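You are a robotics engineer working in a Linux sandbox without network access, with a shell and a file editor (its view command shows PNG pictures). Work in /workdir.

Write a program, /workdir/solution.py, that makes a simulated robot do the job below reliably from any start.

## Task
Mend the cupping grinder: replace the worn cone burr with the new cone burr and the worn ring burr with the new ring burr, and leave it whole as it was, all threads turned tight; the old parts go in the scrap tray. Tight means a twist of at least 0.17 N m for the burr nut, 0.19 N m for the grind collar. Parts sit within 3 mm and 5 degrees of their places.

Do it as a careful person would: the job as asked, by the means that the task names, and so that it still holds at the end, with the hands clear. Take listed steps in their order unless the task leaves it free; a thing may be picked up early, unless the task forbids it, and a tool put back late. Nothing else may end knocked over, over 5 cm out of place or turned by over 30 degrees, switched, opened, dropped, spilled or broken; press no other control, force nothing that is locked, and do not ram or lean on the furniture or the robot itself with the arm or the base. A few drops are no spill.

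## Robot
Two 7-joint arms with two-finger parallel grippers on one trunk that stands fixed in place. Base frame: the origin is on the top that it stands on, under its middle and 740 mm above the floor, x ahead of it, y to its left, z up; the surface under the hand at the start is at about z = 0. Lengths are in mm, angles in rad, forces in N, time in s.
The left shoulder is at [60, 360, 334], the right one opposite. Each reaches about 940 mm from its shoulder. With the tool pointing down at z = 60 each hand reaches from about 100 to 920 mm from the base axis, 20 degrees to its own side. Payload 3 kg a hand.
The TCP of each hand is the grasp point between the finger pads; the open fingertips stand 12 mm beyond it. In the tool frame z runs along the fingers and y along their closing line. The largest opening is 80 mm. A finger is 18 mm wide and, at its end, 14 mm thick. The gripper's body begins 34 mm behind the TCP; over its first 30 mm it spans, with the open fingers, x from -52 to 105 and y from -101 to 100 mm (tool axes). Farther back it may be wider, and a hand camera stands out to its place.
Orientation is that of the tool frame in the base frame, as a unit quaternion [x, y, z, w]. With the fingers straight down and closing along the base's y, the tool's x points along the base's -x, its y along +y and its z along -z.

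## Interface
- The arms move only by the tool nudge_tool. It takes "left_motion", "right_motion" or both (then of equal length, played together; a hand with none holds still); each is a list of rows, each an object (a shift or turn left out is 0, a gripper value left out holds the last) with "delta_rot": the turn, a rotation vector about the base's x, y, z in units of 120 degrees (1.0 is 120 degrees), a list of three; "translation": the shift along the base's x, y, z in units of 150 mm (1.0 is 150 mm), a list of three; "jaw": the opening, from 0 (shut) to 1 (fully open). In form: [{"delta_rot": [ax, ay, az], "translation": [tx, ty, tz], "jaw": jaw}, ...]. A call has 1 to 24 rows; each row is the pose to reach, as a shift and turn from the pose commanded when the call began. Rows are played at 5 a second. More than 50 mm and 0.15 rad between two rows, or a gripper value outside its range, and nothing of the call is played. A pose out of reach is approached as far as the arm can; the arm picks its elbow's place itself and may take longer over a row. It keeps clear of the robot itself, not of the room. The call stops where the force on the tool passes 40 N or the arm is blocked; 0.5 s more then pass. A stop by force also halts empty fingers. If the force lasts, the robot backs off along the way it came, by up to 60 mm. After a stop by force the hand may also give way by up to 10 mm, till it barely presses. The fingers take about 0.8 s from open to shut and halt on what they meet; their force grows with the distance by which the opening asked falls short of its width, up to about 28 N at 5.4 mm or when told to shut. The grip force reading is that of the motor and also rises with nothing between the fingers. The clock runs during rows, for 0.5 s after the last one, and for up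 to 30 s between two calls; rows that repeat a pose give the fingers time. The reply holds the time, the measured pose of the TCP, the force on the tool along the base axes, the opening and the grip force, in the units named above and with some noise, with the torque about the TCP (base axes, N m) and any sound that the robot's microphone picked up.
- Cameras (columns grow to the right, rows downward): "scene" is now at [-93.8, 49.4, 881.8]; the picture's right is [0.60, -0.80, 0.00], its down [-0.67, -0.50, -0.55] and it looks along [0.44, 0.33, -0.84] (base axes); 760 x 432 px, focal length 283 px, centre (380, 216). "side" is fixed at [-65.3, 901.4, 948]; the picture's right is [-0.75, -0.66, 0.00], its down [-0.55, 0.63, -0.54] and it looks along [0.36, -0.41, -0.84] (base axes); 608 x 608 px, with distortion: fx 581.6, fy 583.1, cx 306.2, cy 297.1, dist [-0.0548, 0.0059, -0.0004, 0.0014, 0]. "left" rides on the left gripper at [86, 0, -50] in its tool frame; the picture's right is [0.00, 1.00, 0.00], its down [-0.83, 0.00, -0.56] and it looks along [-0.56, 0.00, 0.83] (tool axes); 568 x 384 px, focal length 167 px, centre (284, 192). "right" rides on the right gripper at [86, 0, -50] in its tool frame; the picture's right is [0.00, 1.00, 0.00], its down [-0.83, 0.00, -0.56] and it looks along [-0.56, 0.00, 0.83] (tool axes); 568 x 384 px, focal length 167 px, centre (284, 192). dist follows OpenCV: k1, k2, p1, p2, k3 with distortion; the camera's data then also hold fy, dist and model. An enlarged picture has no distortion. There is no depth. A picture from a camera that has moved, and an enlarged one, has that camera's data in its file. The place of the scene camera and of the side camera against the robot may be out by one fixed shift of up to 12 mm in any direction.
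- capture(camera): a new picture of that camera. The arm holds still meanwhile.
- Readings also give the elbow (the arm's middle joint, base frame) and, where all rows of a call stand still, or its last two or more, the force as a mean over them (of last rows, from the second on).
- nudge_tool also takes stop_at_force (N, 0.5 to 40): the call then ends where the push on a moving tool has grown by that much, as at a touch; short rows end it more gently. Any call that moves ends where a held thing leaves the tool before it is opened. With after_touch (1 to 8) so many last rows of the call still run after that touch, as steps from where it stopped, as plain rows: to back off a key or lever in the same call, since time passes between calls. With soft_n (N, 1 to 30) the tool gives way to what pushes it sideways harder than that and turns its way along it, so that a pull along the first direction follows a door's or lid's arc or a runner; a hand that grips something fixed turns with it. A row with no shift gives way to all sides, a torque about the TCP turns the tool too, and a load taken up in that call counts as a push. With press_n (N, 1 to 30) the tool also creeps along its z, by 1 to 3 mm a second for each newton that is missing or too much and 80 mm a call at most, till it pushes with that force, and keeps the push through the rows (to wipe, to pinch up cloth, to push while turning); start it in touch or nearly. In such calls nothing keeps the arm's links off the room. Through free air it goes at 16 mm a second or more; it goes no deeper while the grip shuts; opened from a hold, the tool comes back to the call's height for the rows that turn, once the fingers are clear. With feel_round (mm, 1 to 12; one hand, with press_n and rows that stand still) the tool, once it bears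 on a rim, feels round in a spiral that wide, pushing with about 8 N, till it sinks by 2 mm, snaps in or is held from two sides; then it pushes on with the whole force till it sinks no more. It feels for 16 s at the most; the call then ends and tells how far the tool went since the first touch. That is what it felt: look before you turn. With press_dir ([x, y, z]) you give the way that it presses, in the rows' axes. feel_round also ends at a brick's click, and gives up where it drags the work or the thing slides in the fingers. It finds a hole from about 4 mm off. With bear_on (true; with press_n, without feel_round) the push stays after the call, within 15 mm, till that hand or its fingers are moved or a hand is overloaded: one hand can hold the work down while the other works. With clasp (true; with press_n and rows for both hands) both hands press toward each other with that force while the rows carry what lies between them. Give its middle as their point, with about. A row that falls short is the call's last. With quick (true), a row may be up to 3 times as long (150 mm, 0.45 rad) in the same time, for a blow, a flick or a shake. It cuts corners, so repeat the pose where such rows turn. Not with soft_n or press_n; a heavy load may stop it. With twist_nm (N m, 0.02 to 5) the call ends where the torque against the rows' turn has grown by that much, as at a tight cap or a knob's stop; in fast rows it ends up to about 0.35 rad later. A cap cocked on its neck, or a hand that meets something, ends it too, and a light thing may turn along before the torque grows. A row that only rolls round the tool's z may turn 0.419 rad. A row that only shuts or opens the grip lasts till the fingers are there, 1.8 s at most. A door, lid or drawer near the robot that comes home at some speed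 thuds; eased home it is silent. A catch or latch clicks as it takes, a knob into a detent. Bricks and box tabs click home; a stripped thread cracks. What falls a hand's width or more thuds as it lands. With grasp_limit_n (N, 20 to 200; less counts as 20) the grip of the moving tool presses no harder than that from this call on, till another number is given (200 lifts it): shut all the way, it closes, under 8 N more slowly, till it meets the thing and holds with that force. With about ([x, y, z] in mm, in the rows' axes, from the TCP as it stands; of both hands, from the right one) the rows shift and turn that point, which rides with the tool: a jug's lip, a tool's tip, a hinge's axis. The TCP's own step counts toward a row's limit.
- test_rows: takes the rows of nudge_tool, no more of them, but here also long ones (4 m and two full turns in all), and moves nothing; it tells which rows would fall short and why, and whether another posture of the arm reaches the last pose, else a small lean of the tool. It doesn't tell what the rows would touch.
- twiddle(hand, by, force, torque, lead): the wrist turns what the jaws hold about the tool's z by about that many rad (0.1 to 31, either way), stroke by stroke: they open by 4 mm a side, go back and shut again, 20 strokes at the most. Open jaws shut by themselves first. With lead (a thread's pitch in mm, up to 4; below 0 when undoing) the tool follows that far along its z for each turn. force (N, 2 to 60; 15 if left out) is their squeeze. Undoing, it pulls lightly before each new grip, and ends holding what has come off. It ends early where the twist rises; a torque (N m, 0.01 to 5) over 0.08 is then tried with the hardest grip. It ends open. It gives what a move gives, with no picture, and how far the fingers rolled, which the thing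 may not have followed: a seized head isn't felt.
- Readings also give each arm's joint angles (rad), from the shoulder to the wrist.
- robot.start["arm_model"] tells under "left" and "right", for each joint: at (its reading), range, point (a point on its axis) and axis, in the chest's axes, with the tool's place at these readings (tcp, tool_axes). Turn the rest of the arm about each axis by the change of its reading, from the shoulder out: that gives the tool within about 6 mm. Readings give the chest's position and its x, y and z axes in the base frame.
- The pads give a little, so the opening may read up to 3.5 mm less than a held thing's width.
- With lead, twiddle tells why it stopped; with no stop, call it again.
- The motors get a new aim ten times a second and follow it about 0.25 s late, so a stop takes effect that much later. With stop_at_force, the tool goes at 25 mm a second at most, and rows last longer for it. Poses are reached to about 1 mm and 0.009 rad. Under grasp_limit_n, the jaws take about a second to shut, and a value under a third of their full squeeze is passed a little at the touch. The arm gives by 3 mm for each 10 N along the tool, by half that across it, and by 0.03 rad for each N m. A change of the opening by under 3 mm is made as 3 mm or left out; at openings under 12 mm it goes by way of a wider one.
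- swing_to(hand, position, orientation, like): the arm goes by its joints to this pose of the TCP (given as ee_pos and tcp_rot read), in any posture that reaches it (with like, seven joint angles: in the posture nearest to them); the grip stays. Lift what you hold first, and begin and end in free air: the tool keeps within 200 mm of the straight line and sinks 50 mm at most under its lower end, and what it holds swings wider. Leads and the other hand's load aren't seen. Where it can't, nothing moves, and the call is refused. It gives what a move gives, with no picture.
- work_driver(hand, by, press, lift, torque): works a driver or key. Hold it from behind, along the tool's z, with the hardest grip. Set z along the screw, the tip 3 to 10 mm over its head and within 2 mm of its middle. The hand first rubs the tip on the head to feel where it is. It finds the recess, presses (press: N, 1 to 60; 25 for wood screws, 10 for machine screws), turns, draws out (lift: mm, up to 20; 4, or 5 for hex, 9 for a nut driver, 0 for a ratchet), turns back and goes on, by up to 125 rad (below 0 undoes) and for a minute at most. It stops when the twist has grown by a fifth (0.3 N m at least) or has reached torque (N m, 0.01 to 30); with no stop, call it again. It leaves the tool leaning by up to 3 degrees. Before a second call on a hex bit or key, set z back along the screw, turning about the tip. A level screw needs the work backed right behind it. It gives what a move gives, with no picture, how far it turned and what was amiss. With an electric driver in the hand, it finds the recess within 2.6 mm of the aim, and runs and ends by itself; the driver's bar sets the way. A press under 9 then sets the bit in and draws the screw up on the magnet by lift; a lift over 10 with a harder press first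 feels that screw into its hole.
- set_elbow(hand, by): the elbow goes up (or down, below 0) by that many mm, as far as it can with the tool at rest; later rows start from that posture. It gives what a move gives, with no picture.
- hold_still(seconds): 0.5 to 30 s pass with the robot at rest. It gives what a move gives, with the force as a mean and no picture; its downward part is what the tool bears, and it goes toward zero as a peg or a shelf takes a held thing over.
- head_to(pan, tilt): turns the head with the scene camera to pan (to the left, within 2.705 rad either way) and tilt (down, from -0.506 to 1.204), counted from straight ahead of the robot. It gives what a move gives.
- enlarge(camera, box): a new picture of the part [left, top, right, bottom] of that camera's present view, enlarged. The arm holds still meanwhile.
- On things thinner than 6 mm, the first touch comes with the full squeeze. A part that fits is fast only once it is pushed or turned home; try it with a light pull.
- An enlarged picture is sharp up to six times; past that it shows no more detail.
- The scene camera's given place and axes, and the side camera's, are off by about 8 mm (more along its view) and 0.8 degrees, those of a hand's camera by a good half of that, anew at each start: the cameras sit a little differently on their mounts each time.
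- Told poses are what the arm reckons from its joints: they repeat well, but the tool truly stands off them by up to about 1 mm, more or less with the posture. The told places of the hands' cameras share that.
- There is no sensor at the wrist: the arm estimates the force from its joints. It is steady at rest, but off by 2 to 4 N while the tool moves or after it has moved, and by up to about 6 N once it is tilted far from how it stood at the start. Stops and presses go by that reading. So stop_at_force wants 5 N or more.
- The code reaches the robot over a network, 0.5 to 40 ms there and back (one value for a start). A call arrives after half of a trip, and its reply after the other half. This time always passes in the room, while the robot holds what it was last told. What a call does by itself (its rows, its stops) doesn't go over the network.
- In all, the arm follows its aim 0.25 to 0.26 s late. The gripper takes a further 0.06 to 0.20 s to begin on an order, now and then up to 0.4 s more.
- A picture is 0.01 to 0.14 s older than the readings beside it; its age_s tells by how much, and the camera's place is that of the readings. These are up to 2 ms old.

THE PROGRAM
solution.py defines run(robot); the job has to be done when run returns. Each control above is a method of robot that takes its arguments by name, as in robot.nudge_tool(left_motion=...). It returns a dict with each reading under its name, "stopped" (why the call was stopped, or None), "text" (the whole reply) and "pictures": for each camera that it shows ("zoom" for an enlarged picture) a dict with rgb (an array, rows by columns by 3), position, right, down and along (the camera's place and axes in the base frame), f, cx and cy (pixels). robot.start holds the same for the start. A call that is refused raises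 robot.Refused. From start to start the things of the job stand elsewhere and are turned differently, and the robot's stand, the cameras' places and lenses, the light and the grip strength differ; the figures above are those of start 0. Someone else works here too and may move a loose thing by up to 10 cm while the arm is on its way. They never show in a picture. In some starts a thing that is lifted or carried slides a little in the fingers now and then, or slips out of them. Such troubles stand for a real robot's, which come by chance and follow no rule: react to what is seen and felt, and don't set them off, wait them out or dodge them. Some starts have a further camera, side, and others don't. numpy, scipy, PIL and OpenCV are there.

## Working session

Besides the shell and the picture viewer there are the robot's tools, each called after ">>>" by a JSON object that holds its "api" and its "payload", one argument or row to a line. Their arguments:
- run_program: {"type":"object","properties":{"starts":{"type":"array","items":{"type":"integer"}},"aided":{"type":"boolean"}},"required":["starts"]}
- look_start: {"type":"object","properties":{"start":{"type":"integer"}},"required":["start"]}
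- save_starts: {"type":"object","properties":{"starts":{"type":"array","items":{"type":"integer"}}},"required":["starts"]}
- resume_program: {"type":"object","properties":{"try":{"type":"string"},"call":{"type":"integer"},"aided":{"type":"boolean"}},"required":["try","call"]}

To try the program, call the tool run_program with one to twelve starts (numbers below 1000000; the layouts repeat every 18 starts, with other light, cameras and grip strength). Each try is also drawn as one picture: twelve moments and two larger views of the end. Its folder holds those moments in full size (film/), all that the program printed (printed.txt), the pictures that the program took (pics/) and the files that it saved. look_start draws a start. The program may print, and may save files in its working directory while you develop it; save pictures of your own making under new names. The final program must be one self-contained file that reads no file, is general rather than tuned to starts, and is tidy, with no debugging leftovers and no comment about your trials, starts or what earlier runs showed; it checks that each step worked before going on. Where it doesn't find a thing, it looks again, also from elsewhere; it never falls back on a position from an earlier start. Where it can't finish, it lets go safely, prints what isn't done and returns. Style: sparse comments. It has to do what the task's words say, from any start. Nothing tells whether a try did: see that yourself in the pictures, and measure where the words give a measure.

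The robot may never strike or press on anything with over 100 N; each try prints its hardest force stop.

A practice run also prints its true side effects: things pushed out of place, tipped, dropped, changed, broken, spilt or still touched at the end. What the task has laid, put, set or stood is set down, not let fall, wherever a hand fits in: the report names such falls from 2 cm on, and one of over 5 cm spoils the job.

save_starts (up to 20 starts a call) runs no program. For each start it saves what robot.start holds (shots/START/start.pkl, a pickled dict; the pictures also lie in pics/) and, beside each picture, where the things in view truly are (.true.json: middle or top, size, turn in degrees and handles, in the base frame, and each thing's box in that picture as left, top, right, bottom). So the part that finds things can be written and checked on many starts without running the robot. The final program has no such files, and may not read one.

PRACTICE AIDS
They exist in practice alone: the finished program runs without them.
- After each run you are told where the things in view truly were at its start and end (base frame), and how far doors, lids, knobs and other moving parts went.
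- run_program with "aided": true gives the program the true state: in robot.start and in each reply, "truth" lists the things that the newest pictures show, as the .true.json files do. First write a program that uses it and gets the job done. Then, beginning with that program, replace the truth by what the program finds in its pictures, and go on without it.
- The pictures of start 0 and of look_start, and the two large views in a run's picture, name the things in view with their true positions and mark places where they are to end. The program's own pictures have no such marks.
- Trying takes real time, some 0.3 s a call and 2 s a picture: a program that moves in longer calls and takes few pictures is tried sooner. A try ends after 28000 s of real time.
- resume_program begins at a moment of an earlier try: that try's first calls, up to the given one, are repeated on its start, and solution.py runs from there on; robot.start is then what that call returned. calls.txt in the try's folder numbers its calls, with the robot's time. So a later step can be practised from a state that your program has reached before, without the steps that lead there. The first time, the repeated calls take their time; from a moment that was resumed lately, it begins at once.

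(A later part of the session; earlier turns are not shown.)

>>> {"api": "run_program", "payload": {
  "starts": [500000,500001,500002,500003,500004,500005,500006,500007,500008,500009,500010,500011],
  "aided": true
}}

```text
start 500000: the program ran to its end; ended at 739 s after 493 calls; force stops 0; side effects: none; picture: runs/040_start500000/film.png
truly, at the start (base frame, mm): new cone burr middle [319.0, 269.0, 11.0], turned -146.0 degrees; new ring burr middle [256.0, 200.0, 11.0], turned 100.0 degrees; bean hopper middle [356.0, 50.0, 196.0], turned -90.0 degrees; hopper lid middle [356.0, 50.0, 245.0], turned -90.0 degrees; grind collar middle [356.0, 50.0, 144.0], turned -90.0 degrees; scrap tray top [356.0, -227.0, 4.0], turned -53.0 degrees; grinder leaflet middle [584.0, -42.0, 133.0], turned -93.0 degrees
truly, at the end (base frame, mm): new cone burr middle [356.0, 50.0, 140.0], turned 3.0 degrees; new ring burr middle [357.0, 50.0, 140.0], turned -90.0 degrees; bean hopper middle [356.0, 50.0, 196.0], turned 91.0 degrees; hopper lid middle [356.0, 50.0, 245.0], turned 180.0 degrees; grind collar middle [356.0, 50.0, 144.0], turned 15.0 degrees; worn cone burr middle [385.0, -241.0, 15.0], turned -150.0 degrees; worn ring burr middle [344.0, -214.0, 15.0], turned 135.0 degrees; scrap tray top [356.0, -227.0, 4.0], turned -53.0 degrees
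FINISHED 488 calls, real 1201

start 500001: the program ran to its end; ended at 983 s after 570 calls; force stops 0; side effects: none; picture: runs/040_start500001/film.png
truly, at the start (base frame, mm): new cone burr middle [238.0, 259.0, 11.0], turned 115.0 degrees; new ring burr middle [215.0, 436.0, 11.0], turned 36.0 degrees; bean hopper middle [356.0, 100.0, 196.0], turned -90.0 degrees; hopper lid middle [356.0, 100.0, 245.0], turned -90.0 degrees; grind collar middle [356.0, 100.0, 144.0], turned -90.0 degrees; scrap tray top [288.0, -199.0, 4.0], turned -98.0 degrees; grinder leaflet middle [587.0, -20.0, 133.0], turned -94.0 degrees
truly, at the end (base frame, mm): new cone burr middle [356.0, 100.0, 140.0], turned -36.0 degrees; new ring burr middle [516.0, 489.0, 11.0], turned -173.0 degrees; bean hopper middle [197.0, -39.0, 42.0], turned 59.0 degrees; hopper lid middle [156.0, 100.0, 14.0], turned -120.0 degrees; burr nut middle [356.0, 100.0, 158.0], turned 56.0 degrees; grind collar middle [356.0, 261.0, 21.0], turned -67.0 degrees; worn cone burr middle [294.0, -170.0, 15.0], turned -54.0 degrees; worn ring burr middle [283.0, -221.0, 15.0], turned 105.0 degrees; scrap tray top [288.0, -199.0, 4.0], turned -98.0 degrees
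FAILED Trouble('not found: new ring burr') 564 calls, real 1671 #391 something slipped from the left hand; #391 recover new ring burr; #550 not found: new ring burr

start 500002: the program ran to its end; ended at 930 s after 605 calls; force stops 0; side effects: none; picture: runs/040_start500002/film.png
truly, at the start (base frame, mm): new cone burr middle [49.0, 661.0, 11.0], turned -1.0 degrees; new ring burr middle [374.0, 550.0, 11.0], turned -20.0 degrees; bean hopper middle [306.0, 350.0, 196.0], turned -90.0 degrees; hopper lid middle [306.0, 350.0, 245.0], turned -90.0 degrees; grind collar middle [306.0, 350.0, 144.0], turned -90.0 degrees; scrap tray top [249.0, 144.0, 4.0], turned -101.0 degrees; grinder leaflet middle [512.0, 256.0, 133.0], turned -99.0 degrees
truly, at the end (base frame, mm): new cone burr middle [306.0, 350.0, 140.0], turned 52.0 degrees; new ring burr middle [306.0, 350.0, 140.0], turned 90.0 degrees; bean hopper middle [307.0, 350.0, 196.0], turned -89.0 degrees; hopper lid middle [306.0, 350.0, 245.0], turned 176.0 degrees; grind collar middle [306.0, 350.0, 144.0], turned -38.0 degrees; worn cone burr middle [244.0, 114.0, 15.0], turned -15.0 degrees; worn ring burr middle [246.0, 165.0, 15.0], turned -125.0 degrees; scrap tray top [249.0, 144.0, 4.0], turned -101.0 degrees
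FINISHED 603 calls, real 1482 #324 stopped in row 2 (right hand): it sank and bears again, or is held from two sides; the com; #430 something slipped from the left hand; #430 recover new ring burr; #494 stopped in row 2 (right hand): it sank and bears again, or is held from two sides; the com; #566 something slipped from the right hand; #566 recover hopper lid

start 500003: the program ran to its end; ended at 739 s after 508 calls; force stops 0; side effects: none; picture: runs/040_start500003/film.png
truly, at the start (base frame, mm): new cone burr middle [96.0, 157.0, 11.0], turned 14.0 degrees; new ring burr middle [252.0, 314.0, 11.0], turned -56.0 degrees; bean hopper middle [306.0, 150.0, 196.0], turned -90.0 degrees; hopper lid middle [306.0, 150.0, 245.0], turned -90.0 degrees; grind collar middle [306.0, 150.0, 144.0], turned -90.0 degrees; scrap tray top [247.0, -154.0, 4.0], turned -111.0 degrees; grinder leaflet middle [534.0, 78.0, 133.0], turned -106.0 degrees
truly, at the end (base frame, mm): new cone burr middle [306.0, 150.0, 140.0], turned -76.0 degrees; new ring burr middle [306.0, 150.0, 140.0], turned -90.0 degrees; bean hopper middle [306.0, 150.0, 196.0], turned -45.0 degrees; hopper lid middle [306.0, 150.0, 245.0], turned -165.0 degrees; grind collar middle [306.0, 150.0, 144.0], turned 6.0 degrees; worn cone burr middle [256.0, -127.0, 15.0], turned -120.0 degrees; worn ring burr middle [237.0, -174.0, 15.0], turned 15.0 degrees; scrap tray top [247.0, -154.0, 4.0], turned -111.0 degrees
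FINISHED 503 calls, real 1272

start 500004: the program ran to its end; ended at 804 s after 535 calls; force stops 0; side effects: none; picture: runs/040_start500004/film.png
truly, at the start (base frame, mm): new cone burr middle [181.0, 697.0, 11.0], turned -49.0 degrees; new ring burr middle [368.0, 564.0, 11.0], turned 19.0 degrees; bean hopper middle [356.0, 400.0, 196.0], turned -90.0 degrees; hopper lid middle [356.0, 400.0, 245.0], turned -90.0 degrees; grind collar middle [356.0, 400.0, 144.0], turned -90.0 degrees; scrap tray top [320.0, 207.0, 4.0], turned -73.0 degrees; grinder leaflet middle [616.0, 431.0, 133.0], turned -98.0 degrees
truly, at the end (base frame, mm): new cone burr middle [356.0, 400.0, 140.0], turned -109.0 degrees; new ring burr middle [356.0, 401.0, 140.0], turned -89.0 degrees; bean hopper middle [356.0, 399.0, 196.0], turned -177.0 degrees; hopper lid middle [356.0, 400.0, 245.0], turned -15.0 degrees; grind collar middle [356.0, 400.0, 144.0], turned 7.0 degrees; worn cone burr middle [329.0, 178.0, 15.0], turned 180.0 degrees; worn ring burr middle [306.0, 225.0, 15.0], turned 88.0 degrees; scrap tray top [320.0, 207.0, 4.0], turned -73.0 degrees
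FINISHED 530 calls, real 1292

start 500005: the program ran to its end; ended at 710 s after 481 calls; force stops 0; side effects: none; picture: runs/040_start500005/film.png
truly, at the start (base frame, mm): new cone burr middle [297.0, 242.0, 11.0], turned 117.0 degrees; new ring burr middle [221.0, 179.0, 11.0], turned -25.0 degrees; bean hopper middle [306.0, 50.0, 196.0], turned -90.0 degrees; hopper lid middle [306.0, 50.0, 245.0], turned -90.0 degrees; grind collar middle [306.0, 50.0, 144.0], turned -90.0 degrees; scrap tray top [237.0, -217.0, 4.0], turned -59.0 degrees; grinder leaflet middle [522.0, 153.0, 133.0], turned -100.0 degrees
truly, at the end (base frame, mm): new cone burr middle [306.0, 50.0, 140.0], turned -4.0 degrees; new ring burr middle [306.0, 50.0, 140.0], turned -90.0 degrees; bean hopper middle [306.0, 50.0, 196.0], turned -90.0 degrees; hopper lid middle [306.0, 50.0, 245.0], turned -105.0 degrees; grind collar middle [306.0, 50.0, 144.0], turned 179.0 degrees; worn cone burr middle [265.0, -236.0, 15.0], turned 120.0 degrees; worn ring burr middle [231.0, -196.0, 15.0], turned 150.0 degrees; scrap tray top [237.0, -217.0, 4.0], turned -59.0 degrees
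FINISHED 478 calls, real 1190

start 500006: the program ran to its end; ended at 803 s after 540 calls; force stops 0; side effects: none; picture: runs/040_start500006/film.png
truly, at the start (base frame, mm): new cone burr middle [221.0, 166.0, 11.0], turned 61.0 degrees; new ring burr middle [195.0, 332.0, 11.0], turned 26.0 degrees; bean hopper middle [306.0, 50.0, 196.0], turned -90.0 degrees; hopper lid middle [306.0, 50.0, 245.0], turned -90.0 degrees; grind collar middle [306.0, 50.0, 144.0], turned -90.0 degrees; scrap tray top [295.0, -187.0, 4.0], turned -93.0 degrees; grinder leaflet middle [496.0, -48.0, 133.0], turned -94.0 degrees
truly, at the end (base frame, mm): new cone burr middle [306.0, 50.0, 140.0], turned -90.0 degrees; new ring burr middle [305.0, 50.0, 140.0], turned -90.0 degrees; bean hopper middle [306.0, 50.0, 196.0], turned -90.0 degrees; hopper lid middle [306.0, 50.0, 245.0], turned -104.0 degrees; grind collar middle [306.0, 50.0, 144.0], turned 168.0 degrees; worn cone burr middle [298.0, -159.0, 15.0], turned 60.0 degrees; worn ring burr middle [288.0, -209.0, 15.0], turned 120.0 degrees; scrap tray top [295.0, -187.0, 4.0], turned -93.0 degrees
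FINISHED 530 calls, real 1313

start 500007: the program ran to its end; ended at 727 s after 491 calls; force stops 0; side effects: none; picture: runs/040_start500007/film.png
truly, at the start (base frame, mm): new cone burr middle [124.0, 158.0, 11.0], turned -179.0 degrees; new ring burr middle [264.0, 196.0, 11.0], turned -73.0 degrees; bean hopper middle [306.0, 50.0, 196.0], turned -90.0 degrees; hopper lid middle [306.0, 50.0, 245.0], turned -90.0 degrees; grind collar middle [306.0, 50.0, 144.0], turned -90.0 degrees; scrap tray top [292.0, -187.0, 4.0], turned -109.0 degrees; grinder leaflet middle [484.0, 137.0, 133.0], turned -85.0 degrees
truly, at the end (base frame, mm): new cone burr middle [306.0, 50.0, 140.0], turned 76.0 degrees; new ring burr middle [307.0, 50.0, 140.0], turned 90.0 degrees; bean hopper middle [306.0, 50.0, 196.0], turned -91.0 degrees; hopper lid middle [307.0, 50.0, 245.0], turned -105.0 degrees; grind collar middle [306.0, 50.0, 144.0], turned -15.0 degrees; worn cone burr middle [304.0, -159.0, 15.0], turned 15.0 degrees; worn ring burr middle [277.0, -204.0, 15.0], turned 90.0 degrees; scrap tray top [292.0, -187.0, 4.0], turned -109.0 degrees
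FINISHED 485 calls, real 1203

start 500008: the program ran to its end; ended at 793 s after 515 calls; force stops 0; side effects: none; picture: runs/040_start500008/film.png
truly, at the start (base frame, mm): new cone burr middle [454.0, 126.0, 11.0], turned -130.0 degrees; new ring burr middle [311.0, 246.0, 11.0], turned 123.0 degrees; bean hopper middle [356.0, 100.0, 196.0], turned -90.0 degrees; hopper lid middle [356.0, 100.0, 245.0], turned -90.0 degrees; grind collar middle [356.0, 100.0, 144.0], turned -90.0 degrees; scrap tray top [342.0, -199.0, 4.0], turned -114.0 degrees; grinder leaflet middle [622.0, 138.0, 133.0], turned -97.0 degrees
truly, at the end (base frame, mm): new cone burr middle [356.0, 100.0, 140.0], turned 169.0 degrees; new ring burr middle [357.0, 100.0, 140.0], turned 90.0 degrees; bean hopper middle [357.0, 100.0, 196.0], turned -30.0 degrees; hopper lid middle [356.0, 100.0, 245.0], turned 135.0 degrees; grind collar middle [356.0, 100.0, 144.0], turned 16.0 degrees; worn cone burr middle [328.0, -226.0, 15.0], turned 150.0 degrees; worn ring burr middle [354.0, -179.0, 15.0], turned 135.0 degrees; scrap tray top [342.0, -199.0, 4.0], turned -114.0 degrees
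FINISHED 515 calls, real 1265

start 500009: the program ran to its end; ended at 724 s after 390 calls; force stops 0; side effects: none; picture: runs/040_start500009/film.png
truly, at the start (base frame, mm): new cone burr middle [280.0, 305.0, 11.0], turned -77.0 degrees; new ring burr middle [167.0, 455.0, 11.0], turned -27.0 degrees; bean hopper middle [356.0, 100.0, 196.0], turned -90.0 degrees; hopper lid middle [356.0, 100.0, 245.0], turned -90.0 degrees; grind collar middle [356.0, 100.0, 144.0], turned -90.0 degrees; scrap tray top [392.0, -239.0, 4.0], turned -64.0 degrees; grinder leaflet middle [598.0, 169.0, 133.0], turned -87.0 degrees
truly, at the end (base frame, mm): new cone burr middle [280.0, 305.0, 11.0], turned -77.0 degrees; new ring burr middle [167.0, 455.0, 11.0], turned -27.0 degrees; bean hopper middle [397.0, 440.0, 42.0], turned -120.0 degrees; hopper lid middle [277.0, -81.0, 14.0], turned -120.0 degrees; burr nut middle [375.0, 418.0, 11.0], turned 115.0 degrees; grind collar middle [177.0, 19.0, 21.0], turned -27.0 degrees; worn cone burr middle [356.0, 100.0, 140.0], turned -90.0 degrees; worn ring burr middle [388.0, -218.0, 15.0], turned -165.0 degrees; scrap tray top [392.0, -239.0, 4.0], turned -64.0 degrees
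FAILED Trouble('not found: burr nut') 389 calls, real 1236 #140 something slipped from the left hand; #140 recover worn ring burr; #225 something slipped from the left hand; #225 recover burr nut; #374 not found: burr nut

start 500010: the program ran to its end; ended at 726 s after 482 calls; force stops 0; side effects: none; picture: runs/040_start500010/film.png
truly, at the start (base frame, mm): new cone burr middle [250.0, 151.0, 11.0], turned -173.0 degrees; new ring burr middle [405.0, 105.0, 11.0], turned -103.0 degrees; bean hopper middle [356.0, 0.0, 196.0], turned -90.0 degrees; hopper lid middle [356.0, 0.0, 245.0], turned -90.0 degrees; grind collar middle [356.0, 0.0, 144.0], turned -90.0 degrees; scrap tray top [219.0, -202.0, 4.0], turned -69.0 degrees; grinder leaflet middle [586.0, 26.0, 133.0], turned -97.0 degrees
truly, at the end (base frame, mm): new cone burr middle [356.0, 0.0, 140.0], turned 28.0 degrees; new ring burr middle [357.0, 0.0, 140.0], turned -90.0 degrees; bean hopper middle [357.0, 0.0, 196.0], turned -30.0 degrees; hopper lid middle [356.0, 1.0, 245.0], turned -30.0 degrees; grind collar middle [356.0, 0.0, 144.0], turned -145.0 degrees; worn cone burr middle [229.0, -229.0, 15.0], turned -180.0 degrees; worn ring burr middle [210.0, -182.0, 15.0], turned 135.0 degrees; scrap tray top [219.0, -202.0, 4.0], turned -69.0 degrees
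FINISHED 480 calls, real 1237

start 500011: the program ran to its end; ended at 732 s after 489 calls; force stops 1, the hardest at 40 N; side effects: none; picture: runs/040_start500011/film.png
truly, at the start (base frame, mm): new cone burr middle [353.0, 357.0, 11.0], turned -109.0 degrees; new ring burr middle [371.0, 287.0, 11.0], turned 148.0 degrees; bean hopper middle [356.0, 100.0, 196.0], turned -90.0 degrees; hopper lid middle [356.0, 100.0, 245.0], turned -90.0 degrees; grind collar middle [356.0, 100.0, 144.0], turned -90.0 degrees; scrap tray top [219.0, -216.0, 4.0], turned -93.0 degrees
truly, at the end (base frame, mm): new cone burr middle [356.0, 100.0, 140.0], turned -3.0 degrees; new ring burr middle [355.0, 100.0, 140.0], turned 90.0 degrees; bean hopper middle [356.0, 100.0, 196.0], turned -106.0 degrees; hopper lid middle [356.0, 100.0, 245.0], turned -137.0 degrees; grind collar middle [356.0, 100.0, 144.0], turned -166.0 degrees; worn cone burr middle [216.0, -245.0, 15.0], turned -105.0 degrees; worn ring burr middle [226.0, -196.0, 15.0], turned -65.0 degrees; scrap tray top [219.0, -216.0, 4.0], turned -93.0 degrees
FINISHED 486 calls, real 1236 #444 stopped in row 2 (right hand): the force on the tool passed its limit at 40 N (the reading
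```

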